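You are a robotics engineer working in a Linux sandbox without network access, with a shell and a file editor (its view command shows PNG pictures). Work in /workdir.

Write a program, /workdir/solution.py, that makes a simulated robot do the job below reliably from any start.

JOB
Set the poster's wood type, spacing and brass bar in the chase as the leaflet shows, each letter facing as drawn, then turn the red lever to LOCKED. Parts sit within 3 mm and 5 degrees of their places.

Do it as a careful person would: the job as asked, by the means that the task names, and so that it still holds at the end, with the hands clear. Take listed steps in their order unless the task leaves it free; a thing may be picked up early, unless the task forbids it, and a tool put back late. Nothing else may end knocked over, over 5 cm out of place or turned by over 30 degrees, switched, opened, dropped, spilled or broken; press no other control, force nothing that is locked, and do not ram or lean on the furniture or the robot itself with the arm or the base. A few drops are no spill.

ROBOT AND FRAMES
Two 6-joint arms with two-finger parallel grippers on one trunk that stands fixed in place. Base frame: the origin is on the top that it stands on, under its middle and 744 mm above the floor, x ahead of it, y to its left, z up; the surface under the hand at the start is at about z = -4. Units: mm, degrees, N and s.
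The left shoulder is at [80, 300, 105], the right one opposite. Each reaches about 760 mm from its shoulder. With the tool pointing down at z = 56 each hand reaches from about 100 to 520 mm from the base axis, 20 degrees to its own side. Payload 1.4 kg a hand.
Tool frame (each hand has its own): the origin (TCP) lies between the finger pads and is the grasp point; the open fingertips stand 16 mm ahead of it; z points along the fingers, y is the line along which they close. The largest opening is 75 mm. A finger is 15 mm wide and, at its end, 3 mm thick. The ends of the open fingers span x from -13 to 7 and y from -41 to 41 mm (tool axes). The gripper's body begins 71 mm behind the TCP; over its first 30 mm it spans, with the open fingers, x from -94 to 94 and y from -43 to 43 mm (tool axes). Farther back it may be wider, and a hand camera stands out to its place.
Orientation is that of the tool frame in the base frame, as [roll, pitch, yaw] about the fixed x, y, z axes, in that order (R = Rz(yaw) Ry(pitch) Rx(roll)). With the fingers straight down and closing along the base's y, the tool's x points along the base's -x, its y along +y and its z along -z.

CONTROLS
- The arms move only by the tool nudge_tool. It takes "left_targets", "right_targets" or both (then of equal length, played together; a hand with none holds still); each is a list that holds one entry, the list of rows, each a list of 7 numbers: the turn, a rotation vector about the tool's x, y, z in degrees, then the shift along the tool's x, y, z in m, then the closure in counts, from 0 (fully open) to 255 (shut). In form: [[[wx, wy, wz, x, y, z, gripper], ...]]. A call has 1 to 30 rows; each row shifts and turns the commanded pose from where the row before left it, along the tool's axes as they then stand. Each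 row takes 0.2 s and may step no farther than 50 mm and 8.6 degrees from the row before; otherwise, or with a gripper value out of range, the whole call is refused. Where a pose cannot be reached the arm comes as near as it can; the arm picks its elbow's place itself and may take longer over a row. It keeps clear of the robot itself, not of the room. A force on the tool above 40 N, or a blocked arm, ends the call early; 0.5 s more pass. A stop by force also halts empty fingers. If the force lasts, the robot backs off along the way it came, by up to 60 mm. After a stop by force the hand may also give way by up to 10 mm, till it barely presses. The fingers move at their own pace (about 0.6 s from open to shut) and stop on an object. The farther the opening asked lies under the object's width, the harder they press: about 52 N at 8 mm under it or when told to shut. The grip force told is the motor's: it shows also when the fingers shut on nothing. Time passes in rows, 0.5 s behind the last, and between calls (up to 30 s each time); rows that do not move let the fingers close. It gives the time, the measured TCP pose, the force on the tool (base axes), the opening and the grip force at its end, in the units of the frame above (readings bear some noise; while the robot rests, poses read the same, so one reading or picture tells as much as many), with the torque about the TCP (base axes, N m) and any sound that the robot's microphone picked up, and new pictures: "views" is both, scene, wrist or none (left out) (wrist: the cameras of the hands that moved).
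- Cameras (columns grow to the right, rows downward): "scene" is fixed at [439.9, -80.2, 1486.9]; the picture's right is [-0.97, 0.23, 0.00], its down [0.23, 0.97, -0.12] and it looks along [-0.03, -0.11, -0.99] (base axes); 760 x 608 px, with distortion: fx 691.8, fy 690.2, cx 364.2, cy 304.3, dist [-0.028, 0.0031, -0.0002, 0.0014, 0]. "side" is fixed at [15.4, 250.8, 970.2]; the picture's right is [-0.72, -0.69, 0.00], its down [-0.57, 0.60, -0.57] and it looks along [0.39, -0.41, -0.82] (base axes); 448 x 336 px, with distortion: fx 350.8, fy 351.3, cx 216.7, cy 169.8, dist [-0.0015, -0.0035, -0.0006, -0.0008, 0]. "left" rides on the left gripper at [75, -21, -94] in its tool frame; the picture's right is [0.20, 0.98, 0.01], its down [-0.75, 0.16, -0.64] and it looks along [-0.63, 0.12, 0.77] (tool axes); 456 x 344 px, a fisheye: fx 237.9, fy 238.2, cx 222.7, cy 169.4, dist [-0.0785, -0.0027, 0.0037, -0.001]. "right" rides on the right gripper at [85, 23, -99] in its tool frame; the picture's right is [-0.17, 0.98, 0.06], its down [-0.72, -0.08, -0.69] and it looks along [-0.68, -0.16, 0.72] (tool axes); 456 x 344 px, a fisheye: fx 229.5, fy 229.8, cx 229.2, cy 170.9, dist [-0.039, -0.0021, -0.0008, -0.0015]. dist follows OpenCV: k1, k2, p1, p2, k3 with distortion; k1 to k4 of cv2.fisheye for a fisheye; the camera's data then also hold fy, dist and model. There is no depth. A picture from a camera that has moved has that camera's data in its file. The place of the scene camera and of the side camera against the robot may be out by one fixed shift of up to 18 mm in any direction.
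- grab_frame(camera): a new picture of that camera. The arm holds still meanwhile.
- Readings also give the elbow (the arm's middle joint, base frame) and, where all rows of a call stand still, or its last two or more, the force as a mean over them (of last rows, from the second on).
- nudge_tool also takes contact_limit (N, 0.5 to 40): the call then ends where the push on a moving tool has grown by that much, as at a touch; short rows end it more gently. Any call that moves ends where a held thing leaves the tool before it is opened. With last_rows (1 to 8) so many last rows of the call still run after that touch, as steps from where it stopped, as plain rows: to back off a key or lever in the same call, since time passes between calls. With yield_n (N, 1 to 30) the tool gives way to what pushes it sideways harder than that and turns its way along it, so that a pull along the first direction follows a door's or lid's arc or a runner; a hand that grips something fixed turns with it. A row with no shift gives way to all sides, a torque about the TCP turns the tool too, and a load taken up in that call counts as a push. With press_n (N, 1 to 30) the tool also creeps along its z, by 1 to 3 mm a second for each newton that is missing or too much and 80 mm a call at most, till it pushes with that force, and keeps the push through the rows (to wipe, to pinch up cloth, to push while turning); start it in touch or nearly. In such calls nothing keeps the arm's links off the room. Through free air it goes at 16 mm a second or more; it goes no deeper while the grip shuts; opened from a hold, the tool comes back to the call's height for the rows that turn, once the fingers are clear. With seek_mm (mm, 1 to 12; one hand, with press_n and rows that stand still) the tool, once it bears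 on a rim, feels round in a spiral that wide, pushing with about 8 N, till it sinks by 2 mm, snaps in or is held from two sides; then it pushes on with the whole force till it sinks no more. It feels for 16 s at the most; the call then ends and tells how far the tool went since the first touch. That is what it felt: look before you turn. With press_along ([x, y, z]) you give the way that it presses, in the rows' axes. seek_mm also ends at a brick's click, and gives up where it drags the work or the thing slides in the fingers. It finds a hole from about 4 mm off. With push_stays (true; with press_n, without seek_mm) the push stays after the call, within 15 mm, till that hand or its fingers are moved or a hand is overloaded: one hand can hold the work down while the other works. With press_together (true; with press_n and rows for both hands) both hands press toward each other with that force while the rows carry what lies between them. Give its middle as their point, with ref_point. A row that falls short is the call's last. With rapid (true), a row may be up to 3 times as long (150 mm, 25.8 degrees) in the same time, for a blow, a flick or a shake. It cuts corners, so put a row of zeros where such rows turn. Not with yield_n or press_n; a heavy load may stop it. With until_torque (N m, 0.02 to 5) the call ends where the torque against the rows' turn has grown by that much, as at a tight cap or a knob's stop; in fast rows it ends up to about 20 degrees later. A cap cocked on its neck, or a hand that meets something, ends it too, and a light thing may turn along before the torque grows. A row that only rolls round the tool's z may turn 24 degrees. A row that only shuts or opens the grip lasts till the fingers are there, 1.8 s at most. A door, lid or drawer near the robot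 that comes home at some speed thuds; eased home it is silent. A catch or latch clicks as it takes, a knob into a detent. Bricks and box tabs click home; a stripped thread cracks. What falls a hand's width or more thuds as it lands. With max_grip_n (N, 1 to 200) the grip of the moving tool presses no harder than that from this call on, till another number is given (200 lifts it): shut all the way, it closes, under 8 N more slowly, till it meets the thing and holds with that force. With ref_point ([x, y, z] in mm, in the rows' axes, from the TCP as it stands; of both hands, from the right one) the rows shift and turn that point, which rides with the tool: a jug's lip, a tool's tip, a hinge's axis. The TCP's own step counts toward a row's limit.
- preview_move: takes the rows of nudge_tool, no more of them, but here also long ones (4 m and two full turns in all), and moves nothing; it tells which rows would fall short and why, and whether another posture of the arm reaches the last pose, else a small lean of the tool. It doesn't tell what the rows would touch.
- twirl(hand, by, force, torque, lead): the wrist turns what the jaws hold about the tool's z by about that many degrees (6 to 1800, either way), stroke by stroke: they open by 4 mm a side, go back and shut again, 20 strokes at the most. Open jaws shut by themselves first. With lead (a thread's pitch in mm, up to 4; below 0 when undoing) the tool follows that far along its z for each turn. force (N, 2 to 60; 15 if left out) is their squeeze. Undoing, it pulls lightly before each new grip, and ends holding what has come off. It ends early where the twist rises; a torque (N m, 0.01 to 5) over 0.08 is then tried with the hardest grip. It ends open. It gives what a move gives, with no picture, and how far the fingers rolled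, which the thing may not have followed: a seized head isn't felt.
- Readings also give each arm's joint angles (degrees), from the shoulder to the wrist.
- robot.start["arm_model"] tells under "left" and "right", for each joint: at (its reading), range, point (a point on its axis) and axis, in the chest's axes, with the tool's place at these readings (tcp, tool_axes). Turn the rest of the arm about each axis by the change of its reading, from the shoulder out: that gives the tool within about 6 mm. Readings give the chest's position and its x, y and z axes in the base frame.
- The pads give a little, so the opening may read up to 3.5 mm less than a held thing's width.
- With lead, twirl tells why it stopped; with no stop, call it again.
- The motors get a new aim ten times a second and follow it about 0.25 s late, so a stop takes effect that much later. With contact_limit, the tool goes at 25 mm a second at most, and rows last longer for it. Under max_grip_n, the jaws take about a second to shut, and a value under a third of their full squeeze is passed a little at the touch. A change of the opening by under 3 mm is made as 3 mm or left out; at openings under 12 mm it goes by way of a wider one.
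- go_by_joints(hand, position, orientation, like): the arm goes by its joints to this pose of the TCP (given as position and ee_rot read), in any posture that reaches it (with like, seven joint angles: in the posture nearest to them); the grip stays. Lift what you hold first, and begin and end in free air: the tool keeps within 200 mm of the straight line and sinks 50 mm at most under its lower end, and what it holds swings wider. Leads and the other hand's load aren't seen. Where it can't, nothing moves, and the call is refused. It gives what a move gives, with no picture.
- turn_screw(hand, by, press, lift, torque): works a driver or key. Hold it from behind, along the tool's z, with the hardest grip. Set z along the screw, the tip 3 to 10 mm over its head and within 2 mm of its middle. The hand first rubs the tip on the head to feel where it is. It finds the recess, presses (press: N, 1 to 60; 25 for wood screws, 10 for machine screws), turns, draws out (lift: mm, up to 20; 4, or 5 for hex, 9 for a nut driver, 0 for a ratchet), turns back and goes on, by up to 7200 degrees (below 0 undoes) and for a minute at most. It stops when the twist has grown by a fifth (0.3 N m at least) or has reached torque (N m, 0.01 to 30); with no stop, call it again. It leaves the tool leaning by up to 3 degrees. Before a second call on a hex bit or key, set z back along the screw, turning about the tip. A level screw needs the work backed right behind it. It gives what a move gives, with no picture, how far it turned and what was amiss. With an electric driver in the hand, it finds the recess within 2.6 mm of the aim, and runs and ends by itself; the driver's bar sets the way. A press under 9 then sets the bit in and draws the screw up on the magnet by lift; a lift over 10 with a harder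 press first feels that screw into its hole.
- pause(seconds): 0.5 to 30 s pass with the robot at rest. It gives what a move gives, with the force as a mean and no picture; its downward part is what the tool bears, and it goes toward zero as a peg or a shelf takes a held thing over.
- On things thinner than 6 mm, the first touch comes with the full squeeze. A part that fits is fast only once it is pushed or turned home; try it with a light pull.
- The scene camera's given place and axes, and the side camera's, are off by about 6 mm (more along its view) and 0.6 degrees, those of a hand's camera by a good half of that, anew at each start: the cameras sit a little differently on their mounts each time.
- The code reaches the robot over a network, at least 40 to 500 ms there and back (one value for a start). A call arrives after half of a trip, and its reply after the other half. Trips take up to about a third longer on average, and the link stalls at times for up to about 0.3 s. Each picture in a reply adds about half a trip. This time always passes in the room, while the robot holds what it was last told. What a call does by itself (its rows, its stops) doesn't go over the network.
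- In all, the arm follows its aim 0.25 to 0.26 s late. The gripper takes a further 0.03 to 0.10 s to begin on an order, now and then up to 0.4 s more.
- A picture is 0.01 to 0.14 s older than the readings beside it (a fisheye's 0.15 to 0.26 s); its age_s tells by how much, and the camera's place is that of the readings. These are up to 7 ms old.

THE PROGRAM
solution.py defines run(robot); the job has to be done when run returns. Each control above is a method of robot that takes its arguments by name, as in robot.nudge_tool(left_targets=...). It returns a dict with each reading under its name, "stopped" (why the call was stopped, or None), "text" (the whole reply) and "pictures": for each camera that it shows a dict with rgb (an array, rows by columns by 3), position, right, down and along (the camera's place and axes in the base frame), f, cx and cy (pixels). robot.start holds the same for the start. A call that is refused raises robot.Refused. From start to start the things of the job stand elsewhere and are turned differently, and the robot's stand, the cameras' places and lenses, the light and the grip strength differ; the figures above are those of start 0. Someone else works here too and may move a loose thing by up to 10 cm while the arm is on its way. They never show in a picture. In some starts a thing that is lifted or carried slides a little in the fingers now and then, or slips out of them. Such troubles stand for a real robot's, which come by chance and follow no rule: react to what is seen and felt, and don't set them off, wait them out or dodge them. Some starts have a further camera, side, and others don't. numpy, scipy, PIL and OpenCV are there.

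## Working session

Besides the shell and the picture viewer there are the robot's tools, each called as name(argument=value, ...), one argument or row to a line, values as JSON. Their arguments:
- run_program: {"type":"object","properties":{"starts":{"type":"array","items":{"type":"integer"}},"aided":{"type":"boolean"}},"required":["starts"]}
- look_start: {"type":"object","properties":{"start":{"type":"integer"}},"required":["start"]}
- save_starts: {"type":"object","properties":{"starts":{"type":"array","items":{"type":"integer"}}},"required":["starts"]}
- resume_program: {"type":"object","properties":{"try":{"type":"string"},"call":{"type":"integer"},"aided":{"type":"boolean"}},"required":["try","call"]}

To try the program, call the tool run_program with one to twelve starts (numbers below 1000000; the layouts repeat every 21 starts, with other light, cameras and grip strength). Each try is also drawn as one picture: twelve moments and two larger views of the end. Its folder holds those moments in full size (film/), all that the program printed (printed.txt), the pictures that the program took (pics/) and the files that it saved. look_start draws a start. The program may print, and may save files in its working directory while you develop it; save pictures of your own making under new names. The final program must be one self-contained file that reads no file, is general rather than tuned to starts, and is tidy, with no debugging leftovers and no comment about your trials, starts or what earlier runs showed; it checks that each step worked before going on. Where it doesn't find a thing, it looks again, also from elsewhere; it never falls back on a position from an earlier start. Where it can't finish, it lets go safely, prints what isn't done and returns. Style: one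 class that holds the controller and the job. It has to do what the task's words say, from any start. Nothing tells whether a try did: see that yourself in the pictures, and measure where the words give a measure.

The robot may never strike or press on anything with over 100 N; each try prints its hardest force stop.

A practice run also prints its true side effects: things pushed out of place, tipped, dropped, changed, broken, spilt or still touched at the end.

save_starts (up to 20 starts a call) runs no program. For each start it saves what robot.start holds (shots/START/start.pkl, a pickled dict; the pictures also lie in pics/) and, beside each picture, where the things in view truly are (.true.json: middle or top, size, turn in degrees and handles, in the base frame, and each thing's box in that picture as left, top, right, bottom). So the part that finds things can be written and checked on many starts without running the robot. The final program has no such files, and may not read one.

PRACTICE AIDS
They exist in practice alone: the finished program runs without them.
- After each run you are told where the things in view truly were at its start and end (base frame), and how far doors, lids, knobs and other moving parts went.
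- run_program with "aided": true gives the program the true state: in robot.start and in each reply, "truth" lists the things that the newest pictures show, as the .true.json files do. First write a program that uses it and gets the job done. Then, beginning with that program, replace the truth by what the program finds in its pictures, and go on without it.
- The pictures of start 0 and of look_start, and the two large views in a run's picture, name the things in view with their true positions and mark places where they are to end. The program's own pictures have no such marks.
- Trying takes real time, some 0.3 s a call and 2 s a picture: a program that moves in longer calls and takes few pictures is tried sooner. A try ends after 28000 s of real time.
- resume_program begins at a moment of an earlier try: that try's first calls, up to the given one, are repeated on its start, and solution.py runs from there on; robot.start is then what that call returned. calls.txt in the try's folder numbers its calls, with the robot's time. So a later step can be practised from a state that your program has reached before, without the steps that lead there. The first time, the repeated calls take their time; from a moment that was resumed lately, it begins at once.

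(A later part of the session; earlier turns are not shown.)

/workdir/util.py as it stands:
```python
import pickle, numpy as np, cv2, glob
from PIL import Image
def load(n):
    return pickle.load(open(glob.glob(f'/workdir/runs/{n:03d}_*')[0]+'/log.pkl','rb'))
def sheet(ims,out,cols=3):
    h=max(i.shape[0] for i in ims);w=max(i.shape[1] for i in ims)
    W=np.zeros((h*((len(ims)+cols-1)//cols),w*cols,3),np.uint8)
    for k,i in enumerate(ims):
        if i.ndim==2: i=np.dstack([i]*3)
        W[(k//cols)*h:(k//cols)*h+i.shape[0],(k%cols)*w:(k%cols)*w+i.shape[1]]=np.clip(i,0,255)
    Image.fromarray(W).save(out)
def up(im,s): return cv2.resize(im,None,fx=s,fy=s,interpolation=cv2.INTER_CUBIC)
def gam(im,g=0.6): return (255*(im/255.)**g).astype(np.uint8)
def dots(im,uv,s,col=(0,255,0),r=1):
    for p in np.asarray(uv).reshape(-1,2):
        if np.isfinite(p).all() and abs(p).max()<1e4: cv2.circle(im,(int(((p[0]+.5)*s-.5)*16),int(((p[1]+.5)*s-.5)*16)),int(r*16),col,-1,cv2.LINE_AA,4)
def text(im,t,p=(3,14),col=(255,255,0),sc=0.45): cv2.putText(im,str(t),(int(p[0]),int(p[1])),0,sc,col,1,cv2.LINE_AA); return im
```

```bash
cd /workdir && sed -n 300,540p src/p5_class.py; cat j_roll.py j_exp.py; cat dev.py
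```

```text
        """Swings the folded arm outward, off the table."""
        goal = FOLDED - (swing * DEG, 0, 0, 0, 0, 0)
        if self.scene is None:
            self.follow(arm, self.arc(arm, [arm.q, np.r_[arm.q[0], goal[1:]], goal]))
        else:
            self.go(arm, goal)
        arm.parked = True

    # ------------------------------------------------------------- looking

    def look(self, arm):
        """A picture from the hand's camera with the hand itself, the robot's stands and the cards masked."""
        self.send(arm, [arm.aim] * 2, views='wrist')
        camera = self.tool(arm) @ turn(*arm.errors[12:]) @ arm.mount
        view = make_view(self.reading['pictures'][arm.hand], camera, self.scale, 3)
        hand = np.zeros(view.gray.shape, np.uint8)
        for finger in finger_points(arm.width):
            uv = project(view.lens, apply(inv(arm.mount), finger))
            cv2.fillConvexPoly(hand, cv2.convexHull(uv[:64].round().astype(np.int32)), 1)
            cv2.fillConvexPoly(hand, cv2.convexHull(uv[56:].round().astype(np.int32)), 1)
        body = (self.tool(arm) @ shift(-40, 0, -110), np.array([58, 70, 48]))
        view.hidden |= grow(hand, 2 if arm.mounts else 12)
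        low, tall = self.stands()
        view = screened(view, [body] + self.cards + tall)
        view.solids = self.walls() + low
        spots = on_plane(view, np.indices(hand.shape).T[..., ::-1].transpose(1, 0, 2), 0)
        level(view, ~view.hidden & (norm(spots - camera[:3, 3], axis=-1) < 450))
        return view

    def sight_chase(self, arm, view, doubt=0.6):
        """Corrects the arm's pose by the chase's frame in the picture; tells whether that worked."""
        held = [(self.tool(arm) @ arm.load.seat, HALF[arm.load.kind] * self.scale + 3)] if arm.load else []
        clear = screened(view, [self.box(part) for part in self.parts()] + held)
        if len(arm.sightings) < 3:
            guess, doubt, reaches = find_chase(clear, 90, 15), 20, (20, 12, 8, 4, 3, 2)
        else:
            guess, reaches = rescaled(view.pose, 1 / self.scale), (9, 5, 3, 2, 2)
        fit = fit_edges(clear, guess, chase_edges, [doubt] * 3 + [doubt / 250] * 3, reaches)
        if fit.hits < 60 or fit.share < 0.6:
            return False
        spread = np.linalg.inv(fit.info + 1e-6 * np.eye(6)) + np.diag(np.square([0.4] * 3 + [0.12 * DEG] * 3))
        arm.sightings.append((arm.q, arm.sense, fit.pose, np.linalg.cholesky(np.linalg.inv(spread)).T))
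        camera = rescaled(fit.pose, self.scale)
        arm.fix, view.pose = camera @ inv(view.pose) @ arm.fix, camera
        return True

    def calibrate(self, arm, scale_doubt):
        """Fits the arm's stand, joint errors and camera, and the work's scale, to its sightings of the chase."""
        sigma = np.r_[20, 20, 15, np.array([0.7, 0.7, 3, 0.1, 1.5, 1.5, 2.5, 2.5, 2.5, 0.3, 0.3, 0.3]) * DEG, scale_doubt]

        def misses(x):
            errors, scale = x[:-1] * sigma[:-1], self.scale + x[-1] * sigma[-1]
            rows = [x]
            for q, sense, seen, weight in arm.sightings:
                stand, offsets = self.corrections(arm, errors, sense)
                camera = stand @ forward(arm.chain, q + offsets) @ turn(*errors[12:]) @ arm.mount
                miss = weight @ between(seen, rescaled(camera, 1 / scale))
                rows.append(miss / (1 + miss @ miss / 16) ** 0.25)
            return np.concatenate(rows)

        x = least_squares(misses, np.r_[arm.errors, 0] / sigma, method='lm', ftol=1e-5).x * sigma
        arm.errors, arm.fix = x[:-1], np.eye(4)
        self.scale += x[-1]

    def viewpoints(self, arm, count):
        """Safe poses, as unlike as can be, from which the hand's camera sees much of the chase."""
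        things, lens, found = self.tall_things(), self.robot.start['pictures'][arm.hand], []
        outline = chase_edges(np.array([0, 0, 200]))[0] * self.scale
        for _ in range(20000):
            q = self.random.uniform((-60, -15, 20, 40, 65, -100), (90, 75, 120, 84, 115, 100)) * DEG
            tool = self.posture(arm, q)[0]
            camera = tool @ arm.mount
            if tool[2, 2] > -0.8 or not 140 < camera[2, 3] < 250 or norm(camera[:2, 3]) > 260:
                continue
            uv = project(lens, apply(inv(camera), outline)) - (lens['cx'], lens['cy'])
            sight = np.mean((norm(uv, axis=1) < 200) & (uv[:, 1] > -150) & (uv[:, 1] < 25))
            if sight > 0.5 and (np.array(self.room(arm, q, things)) > (45, 70)).all():
                found.append((sight - norm(camera[:3, 3]) / 600, q))
        if not found:
            raise RuntimeError(f'the {arm.hand} hand cannot see the chase')
        pool = np.array([q for _, q in sorted(found, key=lambda f: -f[0])[:max(30, len(found) // 2)]])
        chosen = [pool[0]]
        while len(chosen) < count:
            apart = norm((pool[:, None] - chosen) * (2, 1, 1, 1, 1, 0.5), axis=-1).min(1)
            chosen.append(pool[apart.argmax()])
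        return [self.posture(arm, q)[0] for q in chosen]

    def learn_arm(self, arm, scale_doubt):
        """Finds where the hand's camera sits against the fingers, and the arm against the chase."""
        for tool in self.viewpoints(arm, 12):
            if len(arm.sightings) == 7:
                break
            try:
                self.travel(arm, tool, margin=40)
            except RuntimeError:
                continue
            view = self.look(arm)
            whole = Record(**{**vars(view), 'hidden': np.zeros_like(view.hidden)})
            fit = fit_edges(whole, arm.given_mount, finger_edges, [3] * 3 + [0.006] * 3, (14, 10, 7, 5, 3, 2, 2))
            if fit.share > 0.6:
                arm.mounts.append(between(arm.given_mount, fit.pose))
                arm.mount = arm.given_mount @ twist(np.median(arm.mounts, 0))
            if self.sight_chase(arm, view, 3):
                self.calibrate(arm, scale_doubt if len(arm.sightings) > 3 else 1e-5)
        if len(arm.sightings) < 3:
            raise RuntimeError(f'the {arm.hand} hand\'s camera does not find the chase')

    def overhead(self, pose):
        view = make_view(self.robot.grab_frame(camera='scene')['pictures']['scene'], pose, self.scale, 0.5)
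        level(view, box_outline(view, (np.eye(4), np.array([200, 400, 1])))[0])
        return view

    def find_workplace(self):
        """Finds the chase and the cards from above, with the arms swung out of the picture."""
        picture = self.robot.start['pictures']['scene']
        camera = axes_frame([picture[k] for k in ('right', 'down', 'along')], picture['position'])
        for swing in (120, 90, 140):
            for arm in self.arms:
                self.park(arm, swing)
            view = self.overhead(shift(-330) @ camera)
            fit = fit_edges(view, find_chase(view, 500, 45), chase_edges, (20, 20, 40, 0.005, 0.005, 0.05), (6, 4, 3, 2, 2))
            if fit.share > 0.65:
                break
        else:
            raise RuntimeError('the chase is not in sight')
        self.scene, self.scale = fit.pose, camera[2, 3] / fit.pose[2, 3]
        view.pose = rescaled(self.scene, self.scale)
        self.cards = find_cards(view)
        for arm in self.arms:
            arm.base = view.pose @ inv(camera)
        self.arms.sort(key=lambda arm: norm(self.posture(arm, arm.q)[1][0]))
        for arm, scale_doubt in zip(self.arms, (0.02, 0.002)):
            self.learn_arm(arm, scale_doubt)

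    def take_in(self, view, near=None):
        """Brings the list of loose parts up to date with a picture, all of it or round one part."""
        spots = on_plane(view, np.indices(view.gray.shape).T[..., ::-1].transpose(1, 0, 2), 8)
        region = (self.on_table(spots) > 15) & (norm(spots - view.pose[:3, 3], axis=-1) < 2 * view.pose[2, 3])
        if near:
            region &= box_distance(spots, self.box(near)) < 25
        inside = (np.abs(spots[..., :2]) < INNER * self.scale).all(-1)
        known = self.walls() + self.lever_boxes() + [self.box(slot.part) for slot in self.slots if slot.part]
        view, kept = screened(view, [(pose, half + 2) for pose, half in known + self.stands()[0]]), []
        for part in self.loose:
            shape = box_outline(view, self.box(part))[0]
            if part is near or not (shape & region).any() or self.shown(view, part) < 0.8:
                kept.append(part)
            elif part.sure or view.close:
                fit = self.refit(view, part)
                if plausible(fit) and norm(fit.pose[:2, 3] - part.pose[:2, 3]) < 7:
                    part.pose = self.grounded(fit.pose, part) if near else part.pose
                    kept.append(part)
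        self.loose = kept
        areas = (region & ~inside, -BED * self.scale, 0), (region & inside, 0, 0.75)
        self.discover(view, areas, known, [FAMILIES[0] + FAMILIES[1], FAMILIES[2]])
        wanted = [slot.kind for slot in self.slots if not slot.part]
        fallen = [kind for kind, letter in FALLEN.items() if len(self.stock(letter)) < wanted.count(letter)]
        if fallen:
            self.discover(view, areas, known, [fallen])

    def discover(self, view, areas, known, groups):
        """Adds the parts that are new in the picture. An area is a region, its floor and how much of a part must show."""
        for area, floor, least in areas:
            for fit in find_parts(screened(view, [(p.pose, self.box(p)[1] + 2) for p in self.loose]), area, floor, groups):
                middle = at_height(fit.pose[:2, 3], floor + HALF[fit.kind][2] * self.scale)
                pose = shift(*middle) @ turn(z=yaw_of(fit.pose))
                part = Record(kind=fit.kind, pose=pose, rivals=fit.rivals, sure=False, failed=[])
                shunned = any(p.kind == fit.kind and norm(p.pose[:3, 3] - middle) < 6 for p in self.shunned)
                if (fit.shown > least and (view.close or not shunned)
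                        and clearance(middle, known + [self.box(p) for p in self.loose]) > 3
                        and self.on_table(box_corners(self.box(part))).min() > 0):
                    self.loose.append(part)
                    if part.kind in self.dropped & OTHER_SIDE.keys():
                        self.roll_over(part)

    def roll_over(self, part):
        """Notes that a plain part lies on its other side. Pictures hardly tell the two apart, so one that has been
        dropped counts as rolled until the fingers have measured it."""
        kind = OTHER_SIDE[part.kind]
        part.pose = shift(z=(HALF[kind][2] - HALF[part.kind][2]) * self.scale) @ part.pose
        part.kind, part.failed = kind, []

    def stock(self, kind):
        return [part for part in self.loose if kind in (part.kind, RIGHTED.get(part.kind))]

    def forget(self, part):
        self.loose = [other for other in self.loose if other is not part]

    def shun(self, part):
        """Forgets a false find, so that the view from above does not bring it back."""
        self.forget(part)
        self.shunned.append(part)

    def shown(self, view, part):
        """The share of a part's top that the picture shows."""
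        uv = pixels(view, dense(box_corners((part.pose, self.box(part)[1] * (0.8, 0.8, 1)))[4:], 6))
        return 1 - sample(view.hidden.astype(np.float32), uv[None], 1).mean()

    def refit(self, view, part):
        own = screened(view, self.walls() + [self.box(other) for other in self.parts(part)], self.box(part))
        return fit_part(own, part.kind, part.pose, (6, 6, view.doubt, 0.01, 0.01, 0.1), (3, 2, 1.5, 1, 0.7, 0.7, 0.7))

    @staticmethod
    def grounded(pose, part):
        """A fitted pose, level and at the height that the part is known to have."""
        return shift(*pose[:2, 3], part.pose[2, 3]) @ turn(z=yaw_of(pose))

    def on_table(self, points):
        """How far points lie within the table's outline."""
        side = np.roll(self.table, -1, 0) - self.table
        inward = np.c_[-side[:, 1], side[:, 0]] / norm(side, axis=1)[:, None]
        return (points[..., :2] @ inward.T - (self.table * inward).sum(1)).min(-1)

    def survey(self, swing=120):
        """Looks over the whole table from above."""
        robot = []
        for arm in sorted(self.arms, key=lambda arm: arm.parked):
            self.park(arm, swing)
            tool, joints = self.posture(arm, arm.q)
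            robot += [(shift(*point), np.full(3, 36)) for point in dense(np.vstack([joints[1:], tool[:3, 3]]), 5)[:-4]]
        view = self.overhead(rescaled(self.scene, self.scale))
        if not len(self.table):
            self.cards = find_cards(view)
        low, tall = self.stands()
        view = screened(view, self.cards + robot + tall)
        view.solids = self.walls() + low
        bare = (norm(blur(view.image - 1, 1) @ TONES, axis=-1) < 0.2) & ~view.hidden
        patches = cv2.connectedComponents((~grow(~bare, 3)).astype(np.uint8))[1]
        by_chase = patches[box_outline(view, (np.eye(4), at_height(INNER * self.scale + 80, 1)))[0] & (patches > 0)]
        top = on_plane(view, np.argwhere(np.isin(patches, by_chase))[:, ::-1], 0)[:, :2]
        self.table = cv2.convexHull(np.vstack([self.table, top]).astype(np.float32))[:, 0]
        spots = self.table_spots(25)
        unseen = sample(grow(view.hidden, 22).astype(np.float32), pixels(view, at_height(spots, 0))[None], 1)[0]
        self.places = spots[unseen == 0]
        self.take_in(view)

def job(d):
    def rigged():
        done = []
        for kind in ['narrow', 'reglet', 'bar', 'reglet', 'narrow']:
            try:
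                ways = [(p, *w) for p in d.loose if p.kind == kind and not any(p is o for o in done) and d.from_foot(d.arms[0], p.pose[:3, 3])[0] > 100 for w in itertools.islice((w for w in d.ways_to_take(p, (0,)) if w[1].width < 25), 1)]
                if not ways: continue
                part, arm, grip = ways[0]; done.append(part)
                ROLLED[kind] = kind; d.pick(arm, part, grip); del ROLLED[kind]
                if d.tumble(arm): say('TOPPLED', kind); d.roll_over(part)
                else: d.recover(); say('NOROOM')
            except RuntimeError as e:
                ROLLED.pop(kind, 0); say('RIG', e); d.recover()
        for n in range(16):
            todo = [p for p in d.loose if p.kind in ROLLED]
            if not todo: break
            try: d.move(todo)
            except RuntimeError as e:
                say('TROUBLE', e); d.recover()
    d.work = rigged
    d.run()
_line = Dev.line; IN = []
def line(s, arm, tool, **k):
    _line(s, arm, tool, **k)
    if IN and k.get('pace') == 2: s.look(arm)
def tumble(s, arm):
    IN.append(1); say('TUMBLE', arm.load.kind)
    try: return Typesetter.tumble(s, arm)
    finally: IN.pop(); say('TUMBLED')
Dev.line = line; Dev.tumble = tumble
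def job(d):
    def rigged():
        for kind in ['reglet', 'bar', 'narrow']:
            try:
                ways = [(p, *w) for p in d.loose if p.kind == kind and d.from_foot(d.arms[0], p.pose[:3, 3])[0] > 100 for w in itertools.islice((w for w in d.ways_to_take(p, (0,)) if w[1].width < 25), 1)]
                if not ways: continue
                part, arm, grip = max(ways, key=lambda w: clearance(dense(box_corners(d.box(w[0]))[4:], 8), d.low_things(w[0]) + d.cards))
                ROLLED[kind] = kind; d.pick(arm, part, grip); del ROLLED[kind]
                both = 2 * d.scale * (HALF[kind].sum() - HALF[kind].max()); floor = -BED * d.scale; home = d.tool(arm); n = 0
                for press, pace in ((6, 2), (3, 2), (4, 6)):
                    for dd in (2, 3.5, 5, 6.5):
                        tool, w = home.copy(), arm.width; tool[:2, 3] = d.tool(arm)[:2, 3]
                        way = tool[:2, 1] * (-1 if (tool - home)[:2, 3] @ tool[:2, 1] > 0 else 1)
                        d.relax(arm); arm.load = None; d.grip(arm, 34)
                        up = floor + both - w - 0.65 - apply(tool, finger_points(arm.width))[..., 2].min()
                        d.line(arm, shift(z=up + 6) @ tool)
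                        start = shift(*-((arm.width - w - 0.65) / 2 + dd) * way, up) @ tool
                        d.settle(arm, shift(z=5) @ start, within=0.9); tr = []
                        for drawn in (0, 3, 6, 9, 12, 15, 18, 23) if (press, pace) == (6, 2) else (0, 23):
                            d.line(arm, shift(*drawn * way, -press) @ start, pace=pace if drawn else 2, force=(0, 0, 0))
                            e = apply(d.tool(arm), PAD) - apply(start, PAD); tr.append('%.1f/%.1f' % (e[:2] @ way, e[2]))
                            if press == 6 and dd in (3.5, 5) and drawn in (0, 3, 6, 9, 12, 15): d.look(arm)
                        d.line(arm, shift(*23 * way, -up) @ start); d.grip(arm, 0)
                        say('EXP', kind, 'press', press, 'pace', pace, 'd', dd, 'w', w, '->', arm.width, 'OK' if abs(w - arm.width) > 1 else '--', *tr)
                        if arm.width < 5: raise RuntimeError('lost')
                d.grip(arm, 30); d.rise(arm); d.loose.append(part)
            except RuntimeError as e:
                ROLLED.pop(kind, 0); say('RIG', e); d.recover()
    d.work = rigged
    d.run()


# ===================== development hooks (not part of the final program)
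import pickle, time, traceback
DEBUG = None; T0 = time.time()
np.set_printoptions(suppress=True, linewidth=200, precision=2)
LOG = open('log.txt', 'w'); VIEWS = []; CALLS = []
def say(*a): print(len(CALLS), *a, file=LOG, flush=True)
def P(T): return '(%.1f %.1f %.1f y%.1f t%.1f)' % (*T[:3, 3], yaw_of(T) / DEG, np.arccos(min(abs(T[2, 2]), 1)) / DEG)
class Tap:
    def __init__(s, r): s.r = r; s.start = r.start; s.Refused = r.Refused; s.t = 0
    def __getattr__(s, n):
        def f(**k):
            if time.time() - T0 > 4000: raise SystemError('dev time limit')
            t = time.time(); out = getattr(s.r, n)(**k); s.t += time.time() - t
            CALLS.append((n, k, out)); return out
        return f
def snapshot(s):
    return pickle.dumps({k: v for k, v in vars(s).items() if k not in ('robot', 'reading') and not callable(v)})
_fe = fit_edges
def fit_edges(view, camera, edges, sigma, reaches):
    f = _fe(view, camera, edges, sigma, reaches); d = between(camera, f.pose)
    say('   edges', edges.__name__, f.hits, '%.2f' % f.share, d[:3], d[3:] / DEG); return f
class Dev(Typesetter):
    def send(s, arm, poses, views='none'):
        g = arm.goal
        try: super().send(arm, poses, views)
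        finally: say('      mv', arm.hand[0], len(poses), 'T' if s.touching else '', P(s.tool(arm)), s.tool(arm)[:3, 3] - s.posture(arm, g)[0][:3, 3], 'dq', (arm.q - g) / DEG, 'bias [] e%.0f' % (arm.q[2] / DEG), 'w', arm.width, s.reading[arm.hand + '_ft_force'], s.reading['stopped'] or '', *[l for l in s.reading['text'].split('\n') if not l.startswith(('left_', 'right_', 'chest', 't:', 'left joints', 'right joints', 'truth'))]); s.touching = True
    touching = True
    def follow(s, arm, path, touching=False):
        s.touching = touching; super().follow(arm, path, touching)
    def look(s, arm):
        v = super().look(arm); VIEWS.append((len(CALLS), arm.hand, snapshot(s))); say('  look', len(VIEWS) - 1, arm.hand); return v
    def overhead(s, pose):
        v = super().overhead(pose); VIEWS.append((len(CALLS), 'scene', snapshot(s))); say('  look', len(VIEWS) - 1, 'scene'); return v
    def calibrate(s, arm, d):
        super().calibrate(arm, d); say('  cal', arm.hand, len(arm.sightings), arm.errors[:3], arm.errors[3:] / DEG, '%.4f' % s.scale)
    def take_in(s, view, *a, **k):
        old = list(s.loose); r = super().take_in(view, *a, **k)
        say('  take_in', len(s.loose), 'gone', *[p.kind + P(p.pose) for p in old if not any(p is o for o in s.loose)], 'new', *[p.kind + P(p.pose) for p in s.loose if not any(p is o for o in old)]); return r
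    def refit(s, view, part):
        f = super().refit(view, part); say('   refit', part.kind, F(f, part.pose)); return f
    def inspect(s, arm, view, part):
        super().inspect(arm, view, part); say(' INSPECT', part.kind, P(part.pose), 'fix', s.tool(arm)[:3, 3] - (inv(arm.fix) @ s.tool(arm))[:3, 3])
    def plan(s, part, slot=None):
        t = time.time(); r = super().plan(part, slot)
        say('PLAN', part.kind, P(part.pose), r and (r[0].hand, r[1].side, r[1].skew, r[1].tilt, '%.1f' % r[1].cost, r[1].seat[:3, 3], r[2] is not None and P(r[2])), '%.1fs' % (time.time() - t), 't', s.reading['t']); return r
    def plan_shove(s, part):
        t = time.time(); r = super().plan_shove(part)
        say('SHOVE', part.kind, P(part.pose), r and (r[0].hand, s.from_foot(r[0], part.pose[:3, 3]), P(part.pose @ r[1]), r[2]), '%.1fs' % (time.time() - t)); return r
    def plan_drag(s, part):
        t = time.time(); r = super().plan_drag(part)
        say('DRAG', part.kind, P(part.pose), r and (r[0].hand, r[1].side, r[1].skew, r[1].tilt, r[2]), '%.1fs' % (time.time() - t)); return r
    def sight_lever(s):
        super().sight_lever(); say('SEEN', s.lever / DEG)
    def make_room(s, part):
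        say('ROOM', part.kind); return super().make_room(part)
    def sight_load(s, arm, view):
        seat = arm.load.seat
        try: return super().sight_load(arm, view)
        finally: say(' LOAD' if seat is arm.load.seat else ' SLID', arm.load.kind, between(seat, arm.load.seat) / (1, 1, 1, DEG, DEG, DEG), 'w %.1f' % (arm.width - arm.load.width))
    def let_go(s, arm, rest, *a):
        d = between(rest, s.tool(arm) @ arm.load.seat); say(' DOWN', arm.load.kind, d[:3], d[3:] / DEG); super().let_go(arm, rest, *a)
    def push(s, slot, *a):
        s.felt = None; super().push(slot, *a); say(' PUSHED', slot.kind, '%.1f' % (s.felt[0] - slot.pose[0, 3] + s.box(slot.part)[1][1] + 2), 'z %.1f' % s.felt[2])
    def line(s, arm, tool, **k):
        super().line(arm, tool, **k)
        if k.get('force') is not None: s.felt = apply(s.tool(arm), PAD); s.felt[2] -= apply(tool, PAD)[2]
def F(f, T):
    if f is None: return 'none'
    d = between(T, f.pose); return '%s %s mis %.2f hue %.2f shown %.2f %s' % (d[:3], d[3:] / DEG, f.misfit, f.hue_misfit, f.shown, 'ok' if plausible(f) else 'BAD')
_fp, LAST = fit_part, [None]
def fit_part(*a, **k):
    LAST[0] = _fp(*a, **k); return LAST[0]
def run(robot):
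    t = time.time(); tap = Tap(robot); d = Dev(tap)
    try: job(d)
    except Exception: say(traceback.format_exc()); print(traceback.format_exc()[-600:])
    say('time %.0f in calls %.0f sim %s' % (time.time() - t, tap.t, d.reading['t']))
    for n, k, out in CALLS:
        for p in out.get('pictures', {}).values(): p['rgb'] = cv2.imencode('.png', p['rgb'])[1]
    pickle.dump((robot.start, CALLS, VIEWS), open('log.pkl', 'wb'))
def job(d): d.run()
```

```bash
cd /workdir && ls old runs | tail -40; ls runs/032*; ls runs/032_start*/ | head -30; grep -rl "def shed" --include=*.py . | head
```

```text
024_start117
024_start118
024_start119
024_start120
024_start121
024_start122
024_start124
024_start125
027_start121
027_start217
027_start228
027_start52
028_start121
028_start217
028_start228
028_start52
029_start121
029_start202
029_start215
029_start52
030_start300
030_start301
030_start302
030_start303
030_start304
030_start305
030_start306
030_start307
030_start308
030_start309
030_start310
030_start311
031_start300
031_start304
031_start308
032_start304
032_start308
033_start304
033_start308
034_start304
runs/032_start304:
calls.txt
film
film.png
log.pkl
log.txt
pics
printed.txt
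solution.py

runs/032_start308:
calls.txt
film
film.png
log.pkl
log.txt
pics
printed.txt
solution.py
runs/032_start304/:
calls.txt
film
film.png
log.pkl
log.txt
pics
printed.txt
solution.py

runs/032_start308/:
calls.txt
film
film.png
log.pkl
log.txt
pics
printed.txt
solution.py
./runs/032_start308/solution.py
./runs/032_start304/solution.py
```

```bash
cd /workdir && cat src/p1_geometry.py; cat t_shed.py; cat ed.py; cat lg.sh; cat sm.py
```

```text
# ---------------------------------------------------------------- geometry


def rot(vector):
    return cv2.Rodrigues(np.asarray(vector, float).reshape(3, 1))[0]


def rotvec(R):
    return Rotation.from_matrix(R).as_rotvec()


def frame(R=None, p=(0, 0, 0)):
    T = np.eye(4)
    if R is not None:
        T[:3, :3] = R
    T[:3, 3] = p
    return T


def shift(x=0, y=0, z=0):
    return frame(None, (x, y, z))


def turn(x=0, y=0, z=0):
    return frame(rot((x, y, z)))


def twist(x):
    return frame(rot(x[3:6]), x[:3])


def inv(T):
    return frame(T[:3, :3].T, -T[:3, :3].T @ T[:3, 3])


def rescaled(T, factor):
    return frame(T[:3, :3], T[:3, 3] * factor)


def apply(T, points):
    return np.asarray(points, float) @ T[:3, :3].T + T[:3, 3]


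def between(A, B):
    """The shift and the turn that lead from A to B, in A's axes."""
    D = inv(A) @ B
    return np.r_[D[:3, 3], rotvec(D[:3, :3])]


def wrap(angle, period=2 * np.pi):
    return (angle + period / 2) % period - period / 2


def yaw_of(T):
    return np.arctan2(-T[0, 1], T[1, 1])


def axes_frame(axes, position):
    U, _, V = np.linalg.svd(np.array(axes, float).T)
    return frame(U @ V, position)


def at_height(xy, z):
    xy = np.asarray(xy, float)
    return np.concatenate([xy, np.full(xy.shape[:-1] + (1,), z)], -1)


def dense(ring, n):
    """A closed ring of points with each side cut into n."""
    t = np.arange(n)[:, None] / n
    return (ring[:, None] * (1 - t) + np.roll(ring, -1, 0)[:, None] * t).reshape(-1, 3)


def box_distance(points, box):
    """Distance of points from a box (pose of its middle, half sizes); negative inside."""
    pose, half = box
    d = np.abs((points - pose[:3, 3]) @ pose[:3, :3]) - half
    return norm(np.maximum(d, 0), axis=-1) + np.minimum(d.max(-1), 0)


# -------------------------------------------------------------- kinematics


def make_chain(start, hand):
    model = start['arm_model'][hand]
    chest = axes_frame(start['chest axes'], start['chest position'])
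    axis = np.array(model['axis'], float)[JOINTS] @ chest[:3, :3].T
    return Record(at=np.radians(model['at'])[JOINTS], range=np.radians(model['range'])[JOINTS],
                  point=apply(chest, np.array(model['point'], float)[JOINTS]),
                  axis=axis / norm(axis, axis=1)[:, None],
                  tool=chest @ axes_frame(model['tool_axes'], model['tcp']))


def links(chain, q):
    """The tool's pose, and a point and the axis of each joint."""
    R, p = np.eye(3), np.zeros(3)
    points, axes = np.zeros((6, 3)), np.zeros((6, 3))
    for j in range(6):
        points[j], axes[j] = R @ chain.point[j] + p, R @ chain.axis[j]
        R = R @ rot(chain.axis[j] * (q[j] - chain.at[j]))
        p = points[j] - R @ chain.point[j]
    return frame(R, p) @ chain.tool, points, axes


def forward(chain, q):
    return links(chain, q)[0]


def in_range(chain, q, margin=0.005):
    return np.clip(q, chain.range[:, 0] + margin, chain.range[:, 1] - margin)


def inverse(chain, goal, seed=None):
    """Joint angles for a tool pose, near the seed or else with the elbow up; None if there are none."""
    if seed is None:
        wrist = apply(goal, WRIST) - chain.point[0]
        bearing, sense = np.arctan2(wrist[1], wrist[0]), np.sign(chain.axis[0][2])
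        seed = [sense * bearing, 0.35, 1.5, 1.2, np.pi / 2, sense * wrap(bearing - yaw_of(goal))]
    q, weight = np.array(seed, float), np.array([1, 1, 1, 200, 200, 200.0])
    for _ in range(20):
        T, points, axes = links(chain, q)
        error = weight * np.r_[goal[:3, 3] - T[:3, 3], rotvec(goal[:3, :3] @ T[:3, :3].T)]
        if np.abs(error).max() < 1e-2:
            q[5] = wrap(q[5])
            return q
        J = np.vstack([np.cross(axes, T[:3, 3] - points).T, axes.T]) * weight[:, None]
        step = np.linalg.solve(J.T @ J + np.eye(6), J.T @ error)
        q += step * min(1, 0.5 / np.abs(step).max())
    return None


# ----------------------------------------------------------------- cameras


def project(lens, P):
    """Pixels of points given in the camera's frame."""
    k = lens['dist']
    if lens['model'] == 'fisheye':
        r = np.hypot(P[..., 0], P[..., 1]) + 1e-12
        t = np.minimum(np.arctan2(r, P[..., 2]), 1.5)
        gain = t * np.polyval([*k[3::-1], 1], t * t) / r
        x, y = P[..., 0] * gain, P[..., 1] * gain
    else:
        z = np.maximum(P[..., 2], np.hypot(P[..., 0], P[..., 1]) / 1.5 + 1e-6)
        x, y = distort(k, P[..., 0] / z, P[..., 1] / z)
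    return np.stack([lens['f'] * x + lens['cx'], lens['fy'] * y + lens['cy']], -1)


def distort(k, a, b):
    r2 = a * a + b * b
    gain = 1 + r2 * (k[0] + r2 * (k[1] + r2 * k[4]))
    return (a * gain + 2 * k[2] * a * b + k[3] * (r2 + 2 * a * a),
            b * gain + k[2] * (r2 + 2 * b * b) + 2 * k[3] * a * b)


def rays(lens, uv):
    """Directions of pixels, in the camera's frame."""
    uv, k = np.asarray(uv, float), lens['dist']
    x, y = (uv[..., 0] - lens['cx']) / lens['f'], (uv[..., 1] - lens['cy']) / lens['fy']
    if lens['model'] == 'fisheye':
        t = d = np.hypot(x, y) + 1e-12
        for _ in range(10):
            t = np.minimum(d / np.polyval([*k[3::-1], 1], t * t), 1.5)
        return np.stack([x * np.sin(t) / d, y * np.sin(t) / d, np.cos(t)], -1)
    a, b = x, y
    for _ in range(8):
        u, v = distort(k, a, b)
        a, b = a + x - u, b + y - v
    d = np.stack([a, b, np.ones_like(a)], -1)
    return d / norm(d, axis=-1, keepdims=True)


def pixels(view, points):
    return project(view.lens, apply(inv(view.pose), points))


def on_plane(view, uv, z):
    """Where pixels meet the level plane at z; far away for those that look up."""
    d = rays(view.lens, uv) @ view.pose[:3, :3].T
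    return view.pose[:3, 3] + d * ((z - view.pose[2, 3]) / np.minimum(d[..., 2], -1e-3))[..., None]


def sample(image, uv, border=0):
    uv = np.asarray(uv, np.float32)
    return cv2.remap(image, uv[..., 0], uv[..., 1], cv2.INTER_LINEAR, borderValue=(border,) * 4)


def blur(image, sigma):
    return cv2.GaussianBlur(np.asarray(image, np.float32), (0, 0), sigma)


def disc(radius):
    return cv2.getStructuringElement(cv2.MORPH_ELLIPSE, (2 * int(radius) + 1,) * 2)


def grow(mask, radius):
    return cv2.dilate(mask.astype(np.uint8), disc(radius)) > 0


from lib import *
from PIL import Image
import sys,re
ims=[]
for run in sys.argv[1:]:
  run=run.replace('_','_start'); start,C,V=runlog(run); log=open(f'runs/{run}/log.txt').read()
  for a,b in re.findall(r'(\d+) TUMBLE .*?\n(\d+) TUMBLED',log,re.S):
    for i,(n,hand,_) in enumerate(V):
        if int(a)<=n<=int(b) and hand!='scene':
            d,arm,v=state(run,i); c=project(v.lens,apply(inv(arm.mount),(0,0,15))).astype(int)
            rgb=reply(run,n)['pictures'][hand]['rgb']; im=cv2.resize(rgb[c[1]-45:c[1]+45,c[0]-45:c[0]+45],None,fx=2.4,fy=2.4,interpolation=cv2.INTER_CUBIC); im=(255*(im/255.)**.7).astype(np.uint8); text(im,str(n),(5,15),(255,0,0)); ims.append(im)
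while len(ims)%6: ims.append(ims[0]*0)
Image.fromarray(np.vstack([np.hstack(ims[k:k+6]) for k in range(0,len(ims),6)])).save('v/a.png')
import glob
def _find(a):
    hits=[p for p in sorted(glob.glob('/workdir/src/p*.py'))+['/workdir/dev.py'] if a in open(p).read()]
    assert hits,('NOT FOUND',a); return hits[0]
def rep(a,new):
    p=_find(a); s=open(p).read(); assert s.count(a)==1,('MANY',a); open(p,'w').write(s.replace(a,new))
def sub(a,b,new):
    p=_find(a); s=open(p).read(); i=s.index(a); j=s.index(b,i+len(a)); open(p,'w').write(s[:i]+new+s[j:])
#!/bin/bash
# lg.sh run_start from to : compact log
awk -v a=$2 -v b=$3 '$1>=a && $1<=b' runs/${1/_/_start}/log.txt | sed -E 's/ dq \[[^]]*\] bias \[[^]]*\]//; s/ +/ /g; s/\[ /[/g' | cut -c1-${4:-150}
import sys,glob,re
for r in sorted(glob.glob('/workdir/runs/'+sys.argv[1]+'*')):
    if len(sys.argv)>2 and r.split('start')[1] not in sys.argv[2:]: continue
    try: L=open(r+'/log.txt').read().split('\n')
    except: continue
    print('==',r[14:],L[-2],'| picks',sum(' LOAD' in l for l in L))
    last=''; prev=None; n=0
    for l in L:
        l=re.sub(r' +',' ',l)
        if 'PLAN' in l: last=re.sub(r'array\(.*?\), ','',l.split('PLAN')[1]).replace("'",'').split(' t ')[0][:80]
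        if 'SHOVE' in l or 'DRAG' in l and 'None' not in l: print('  ',l[:130])
        if 'TROUBLE' in l or 'Error' in l:
            k=l.split(' ',1)[1]
            n=n+1 if k==prev else 0; prev=k
            if n<2: print('  ',l[:150].replace('TROUBLE','!'),'<',last)
```

```bash
cd /workdir && grep -n "def shed" -A32 runs/032_start308/solution.py; grep -n "def rolling\|def plan_roll\|def righting" -A22 runs/032_start308/solution.py | head -80; grep -n "ROLL" runs/032_start308/solution.py | head -30; cat src/p2_edges.py | sed -n 1,60p
```

```text
1706:    def shed(self, arm):
1707-        """Lets a part slide off the lower finger of a hand that leans sideways: the hand opens and comes upright
1708-        about that finger's tip, which stays on the table."""
1709-        tool = self.tool(arm)
1710-        lower = -np.sign(tool[2, 1])
1711-        tip = apply(tool, (0, lower * arm.width / 2, FINGER[0, 0]))
1712-        axis = np.cross(tool[:3, 2], (0, 0, -1))
1713-        axis = tool[:3, 0] * (1, 1, 0) * np.sign(axis @ tool[:3, 0])
1714-        for share in (0, 0, 0, 0.4, 0.8):
1715-            if not share:
1716-                tool, arm.opening = tool @ shift(y=-lower * 3), arm.width + 6
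1717-            pose = shift(*tip) @ shift(z=-4) @ turn(*share * ROLL_OVER * axis) @ shift(*-tip) @ tool
1718-            self.line(arm, pose, pace=3, force=(0, 0, 0))
1719-        self.relax(arm)
1720-        self.grip(arm, arm.width + 16)
1721-
1722-    def put_down(self, arm, rest):
1723-        part = arm.load
1724-        self.travel(arm, shift(z=HOVER) @ rest @ inv(part.seat))
1725-        self.sight_load(arm, self.look(arm))
1726-        try:
1727-            self.settle(arm, shift(z=8) @ rest @ inv(part.seat), within=3)
1728-        except RuntimeError:
1729-            self.places = self.places[norm(self.places - rest[:2, 3], axis=1) > 70]
1730-            raise
1731-        self.line(arm, shift(z=-7) @ rest @ inv(part.seat), pace=2, force=(0, 0, 0))
1732-        self.let_go(arm, rest, 7)
1733-
1734-    def stand_up(self, arm, grip):
1735-        part, place = arm.load, self.righting(arm.load, arm, grip.seat)
1736-        if place is None:
1737-            raise RuntimeError(f'there is no place to stand the {part.kind} up')
1738-        self.put_down(arm, place)
--
2163:def shed(s, arm):
2164-    Typesetter.shed(s, arm)
2165-_line = Dev.line
2166-def line(s, arm, tool, **k):
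2167-    _line(s, arm, tool, **k)
2168-    if k.get('pace') == 3: s.look(arm); say('SHED')
2169-Dev.line = line
1498:    def righting(self, part, arm, seat):
1499-        """A pose on the bare table from which a part on its side tips onto its foot, or None. A plain part is
1500-        rolled sideways. A letter has to be taken with the hand leaning far over its face, which the camera must
1501-        see, and is laid down with the hand leaning the other way."""
1502-        half, things = self.box(part)[1], self.low_things(part)
1503-        if part.kind in ROLLED:
1504-            axis = np.eye(3)[half.argmax()]
1505-            suits, turns = abs(seat[0, :3] @ axis) > 0.97, [turn(*sense * ROLL_OVER * axis) for sense in (1, -1)]
1506-        else:
1507-            suits, turns = seat[2, 0] < -0.5 and apply(inv(seat), arm.mount[:3, 3])[0] > 50, [turn(y=-TIP_OVER)]
1508-        for place in self.free_places(part, [arm]) if suits else ():
1509-            for tipped in turns:
1510-                pose = place @ shift(z=np.abs(tipped[2, :3]) @ half - half[2]) @ tipped
1511-                tool = pose @ inv(seat)
1512-                if finger_clearance(tool, 50, things) > 4 and self.reaches(arm, tool, WIDEST):
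1513-                    return pose
1514-        return None
1515-
1516-    def plan(self, part, slot=None):
1517-        """An arm and a grip to take a part with, and where to lay it if that grip can't bring it to the slot, or
1518-        can't stand it up."""
1519-        def serves(arm, seat):
1520-            return self.righting(part, arm, seat) is not None if fallen else self.admits(slot, arm, seat)
33:ROLLED = {'rolled ' + kind: kind for kind in ('narrow', 'reglet', 'bar')}
34:RIGHTED = {**FALLEN, **ROLLED}
35:OTHER_SIDE = {**ROLLED, **{kind: rolled for rolled, kind in ROLLED.items()}}
69:FAMILIES = (tuple(GLYPH), ('reglet', 'bar'), ('narrow', 'wide'), tuple(FALLEN), *((kind,) for kind in ROLLED))
97:TIP_OVER, ROLL_OVER = 68 * DEG, 57 * DEG
1421:        tips = (10.5, 13.5) if part.kind in GLYPH else (7.5,) if part.kind in ROLLED else (5.5, 8.5)
1503:        if part.kind in ROLLED:
1505:            suits, turns = abs(seat[0, :3] @ axis) > 0.97, [turn(*sense * ROLL_OVER * axis) for sense in (1, -1)]
1645:        if kind in ROLLED:
1682:        if part.kind in ('bar', *ROLLED):
1717:            pose = shift(*tip) @ shift(z=-4) @ turn(*share * ROLL_OVER * axis) @ shift(*-tip) @ tool
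2139:                ROLLED[kind] = kind; arm, grip = next(w for w in d.ways_to_take(part, (0,)) if w[1].width < 25 and w[1].tilt == 0); d.pick(arm, part, grip); d.rise(arm)
2140:                ROLLED[kind] = kind
2143:                del ROLLED[kind]
2146:                ROLLED.pop(kind, 0); say('RIG', e); d.recover()
2150:            todo = [p for p in d.loose if p.kind in ROLLED]
2154:                if p.kind in ROLLED: d.move([p])
# ------------------------------------------------- dark edges: chase, fingers


def find_edges(view, T, P, along, outward, reach):
    """The dark-to-light edges near the projected points: pixels, normals, found, in sight."""
    u = project(view.lens, apply(T, P))
    t = project(view.lens, apply(T, P + 0.1 * along)) - u
    t /= norm(t, axis=1)[:, None] + 1e-12
    n = np.c_[-t[:, 1], t[:, 0]]
    n *= np.sign((n * (project(view.lens, apply(T, P + 0.1 * outward)) - u)).sum(1))[:, None]
    s = np.arange(-reach - 4, reach + 4.01, 0.5)
    line = u[:, None] + n[:, None] * s[None, :, None]
    profile = sum(sample(view.gray, line + k * t[:, None]) for k in (-1, 0, 1)) / 3
    hidden = maximum_filter1d(sample(view.hidden.astype(np.float32), line, 1) > 0, 11, axis=1)
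    slope = 2 * gaussian_filter1d(profile, 1.6, axis=1, order=1)
    score = np.where(hidden | (np.roll(profile, 6, axis=1) > 0.5), 0, slope)
    score[:, :7] = score[:, -7:] = 0
    i, row = np.clip(score.argmax(1), 1, len(s) - 2), np.arange(len(u))
    a, b, c = slope[row, i - 1], slope[row, i], slope[row, i + 1]
    offset = s[i] + 0.25 * (a - c) / np.minimum(a - 2 * b + c, -1e-9)
    in_sight = ~hidden[:, len(s) // 2]
    found = in_sight & (score[row, i] > 0.035) & (b >= a) & (b >= c)
    return u + n * np.where(found, offset + EDGE_BIAS, 0)[:, None], n, found, in_sight


def pose_jacobian(lens, T, P):
    """Pixels of a thing's points, and how they go with its shift and turn in its own axes."""
    Q = apply(T, P)
    u = project(lens, Q)
    A = np.stack([(project(lens, Q + 0.01 * T[:3, k]) - u) / 0.01 for k in range(3)], -1)
    return u, np.concatenate([A, np.cross(P[:, None], A)], -1)


def fit_edges(view, camera, edges, sigma, reaches):
    """Refines a camera's pose against a dark thing; sigma is the doubt in it, in the camera's axes."""
    x, prior, to_camera = np.zeros(6), np.diag(1 / np.square(sigma)), inv(camera)
    for reach in reaches:
        P, along, outward = edges((camera @ inv(twist(x)))[:3, 3])
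        P, along, outward = apply(to_camera, P), along @ camera[:3, :3], outward @ camera[:3, :3]
        seen, n, found, in_sight = find_edges(view, twist(x), P, along, outward, reach)
        for spread in (reach / 2, reach / 4, reach / 6, reach / 6):
            u, J = pose_jacobian(view.lens, twist(x), P)
            J, miss = np.einsum('ni,nij->nj', n, J), ((u - seen) * n).sum(1)
            weight = found / (spread ** 2 + miss ** 2)
            info = J.T @ (J * weight[:, None])
            x -= np.linalg.solve(info + prior, J.T @ (weight * miss) + prior @ x)
    hits = (found & (np.abs(miss) < 0.7)).sum()
    return Record(pose=camera @ inv(twist(x)), info=info, hits=hits, share=hits / max(in_sight.sum(), 1))


def chase_edges(eye):
    """Points on the inner and outer outline of the chase's frame as the eye sees it, in units."""
    P, along, outward = [], [], []
    for side, outer in itertools.product(range(4), (0, 1)):
        n, t, sense = NORMALS[side], NORMALS[(side + 1) % 4], 2 * outer - 1
        away, length = np.roll(INNER + outer * WALL, side)
        face_shows = (eye @ n - away) * sense > 0
        for k in np.linspace(-0.9, 0.9, int(length / 2.5)):
            labelled = side == 2 and abs(k) > 0.22 and not face_shows
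            if not labelled:
```

```bash
cd /workdir && cat lib.py; grep -n "def upright" -A8 src/*.py; grep -n "def finger_points" -A14 src/*.py; grep -n "def finger_clearance" -A8 src/*.py; python3 - <<'E'
import pickle,numpy as np
s=pickle.load(open('shots/200/start.pkl','rb'))
print(np.array(s['arm_model']['left']['range'])); print(np.array(s['arm_model']['left']['point']))
E
```

```text
import glob
_s=''.join(open(_f).read() for _f in sorted(glob.glob('/workdir/src/p*.py'))); open('/tmp/all.py','w').write(_s); exec(compile(_s,'/tmp/all.py','exec')); say=print
from util import load,sheet,up,gam,dots,text,pickle
np.set_printoptions(suppress=True,linewidth=200,precision=2)
SCALE={0:1.143,1:1.044,2:1.028,3:1.12,4:.982,5:1.029,6:1.143,7:1.081,8:.994,9:1.093,10:1.071}
DEBUG=[0]
def P(T): return '(%.1f %.1f %.1f y%.1f t%.1f)' % (*T[:3, 3], yaw_of(T) / DEG, np.arccos(min(abs(T[2, 2]), 1)) / DEG)
_R={}
def runlog(run):
    if run not in _R: _R.clear(); _R[run]=pickle.load(open(f'/workdir/runs/{run}/log.pkl','rb'))
    return _R[run]
def reply(run,n):
    out=dict(runlog(run)[1][n-1][2]); out['pictures']={k:{**p,'rgb':cv2.imdecode(p['rgb'],1)} for k,p in out.get('pictures',{}).items()}; return out
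class Off(Typesetter):
    def __init__(s): pass
    def follow(s,*a,**k): pass
    def send(s,*a,**k): pass
    def park(s,*a,**k): pass
def state(run,i):
    """controller state at look i, its arm and the view (hand views only)"""
    start,C,V=runlog(run); n,hand,snap=V[i]; d=Off(); vars(d).update(pickle.loads(snap)); r=reply(run,n)
    d.robot=Record(start=start,grab_frame=lambda camera:r,preview_move=lambda **k:dict(text='')); d.reading=r
    if hand=='scene': return d,None,None
    arm=[a for a in d.arms if a.hand==hand][0]; return d,arm,d.look(arm)
def show(v,parts=(),s=1,hid=True):
    im=np.clip(v.image*190,0,255).astype(np.uint8)
    if hid: im[v.hidden]=im[v.hidden]*[.6,.8,.6]+[0,30,0]
    im=up(im,s) if s!=1 else im
    for p in parts:
        c=box_corners((p.pose,HALF[p.kind]*v.scale)); uv=(pixels(v,dense(c[4:],6))+.5)*s-.5
        cv2.polylines(im,[(uv*16).astype(np.int32)],True,(0,0,255),1,cv2.LINE_AA,4); text(im,p.kind[:3],uv.max(0),(255,0,0))
    return im
src/p2_edges.py:113:def upright(tilt):
src/p2_edges.py-114-    """The tool's pose with its fingertips on the origin, pointing down and by tilt degrees ahead."""
src/p2_edges.py-115-    T = turn(y=np.pi - tilt * DEG)
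src/p2_edges.py-116-    return shift(-apply(T, PAD)[0], 0, -apply(T, finger_points(0))[..., 2].min()) @ T
src/p2_edges.py-117-
src/p2_edges.py-118-
src/p2_edges.py-119-def clearance(points, boxes):
src/p2_edges.py-120-    middle = points.reshape(-1, 3).mean(0)
src/p2_edges.py-121-    return min([50] + [box_distance(points, box).min() for box in boxes if box_distance(middle, box) < 150])
src/p2_edges.py:103:def finger_points(opening):
src/p2_edges.py-104-    """Points on the surface of each finger."""
src/p2_edges.py-105-    z = np.array([15.5, 12, 8, 4, 0, -4, -8, -13, -20, -30, -43, -57, -71])
src/p2_edges.py-106-    back, thick = (np.interp(-z, -FINGER[:, 0], FINGER[:, k]) for k in (1, 2))
src/p2_edges.py-107-    one = np.array([(x, opening / 2 + y, z[i]) for i in range(len(z))
src/p2_edges.py-108-                    for x in np.linspace(back[i], FINGER_FRONT, 4) for y in (0, thick[i])])
src/p2_edges.py-109-    return np.array([one, one * (1, -1, 1)])
src/p2_edges.py-110-
src/p2_edges.py-111-
src/p2_edges.py-112-@functools.lru_cache(maxsize=None)
src/p2_edges.py-113-def upright(tilt):
src/p2_edges.py-114-    """The tool's pose with its fingertips on the origin, pointing down and by tilt degrees ahead."""
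src/p2_edges.py-115-    T = turn(y=np.pi - tilt * DEG)
src/p2_edges.py-116-    return shift(-apply(T, PAD)[0], 0, -apply(T, finger_points(0))[..., 2].min()) @ T
src/p2_edges.py-117-
src/p2_edges.py:124:def finger_clearance(tool, opening, boxes):
src/p2_edges.py-125-    return clearance(apply(tool, np.vstack([*finger_points(opening), PALM])), boxes)
src/p2_edges.py-126-
src/p2_edges.py-127-
[[-148.  173.]
 [ -88.  118.]
 [   0.    0.]
 [   2.  175.]
 [ -88.   88.]
 [   2.  178.]
 [-118.  118.]]
[[ 60.  300.  -40.9]
 [ 80.  299.8   0. ]
 [ 80.  299.8   0. ]
 [190.6 298.8 239.7]
 [442.4 296.5 255.6]
 [481.2 296.2 181.2]
 [441.4 296.3 146.3]]
```

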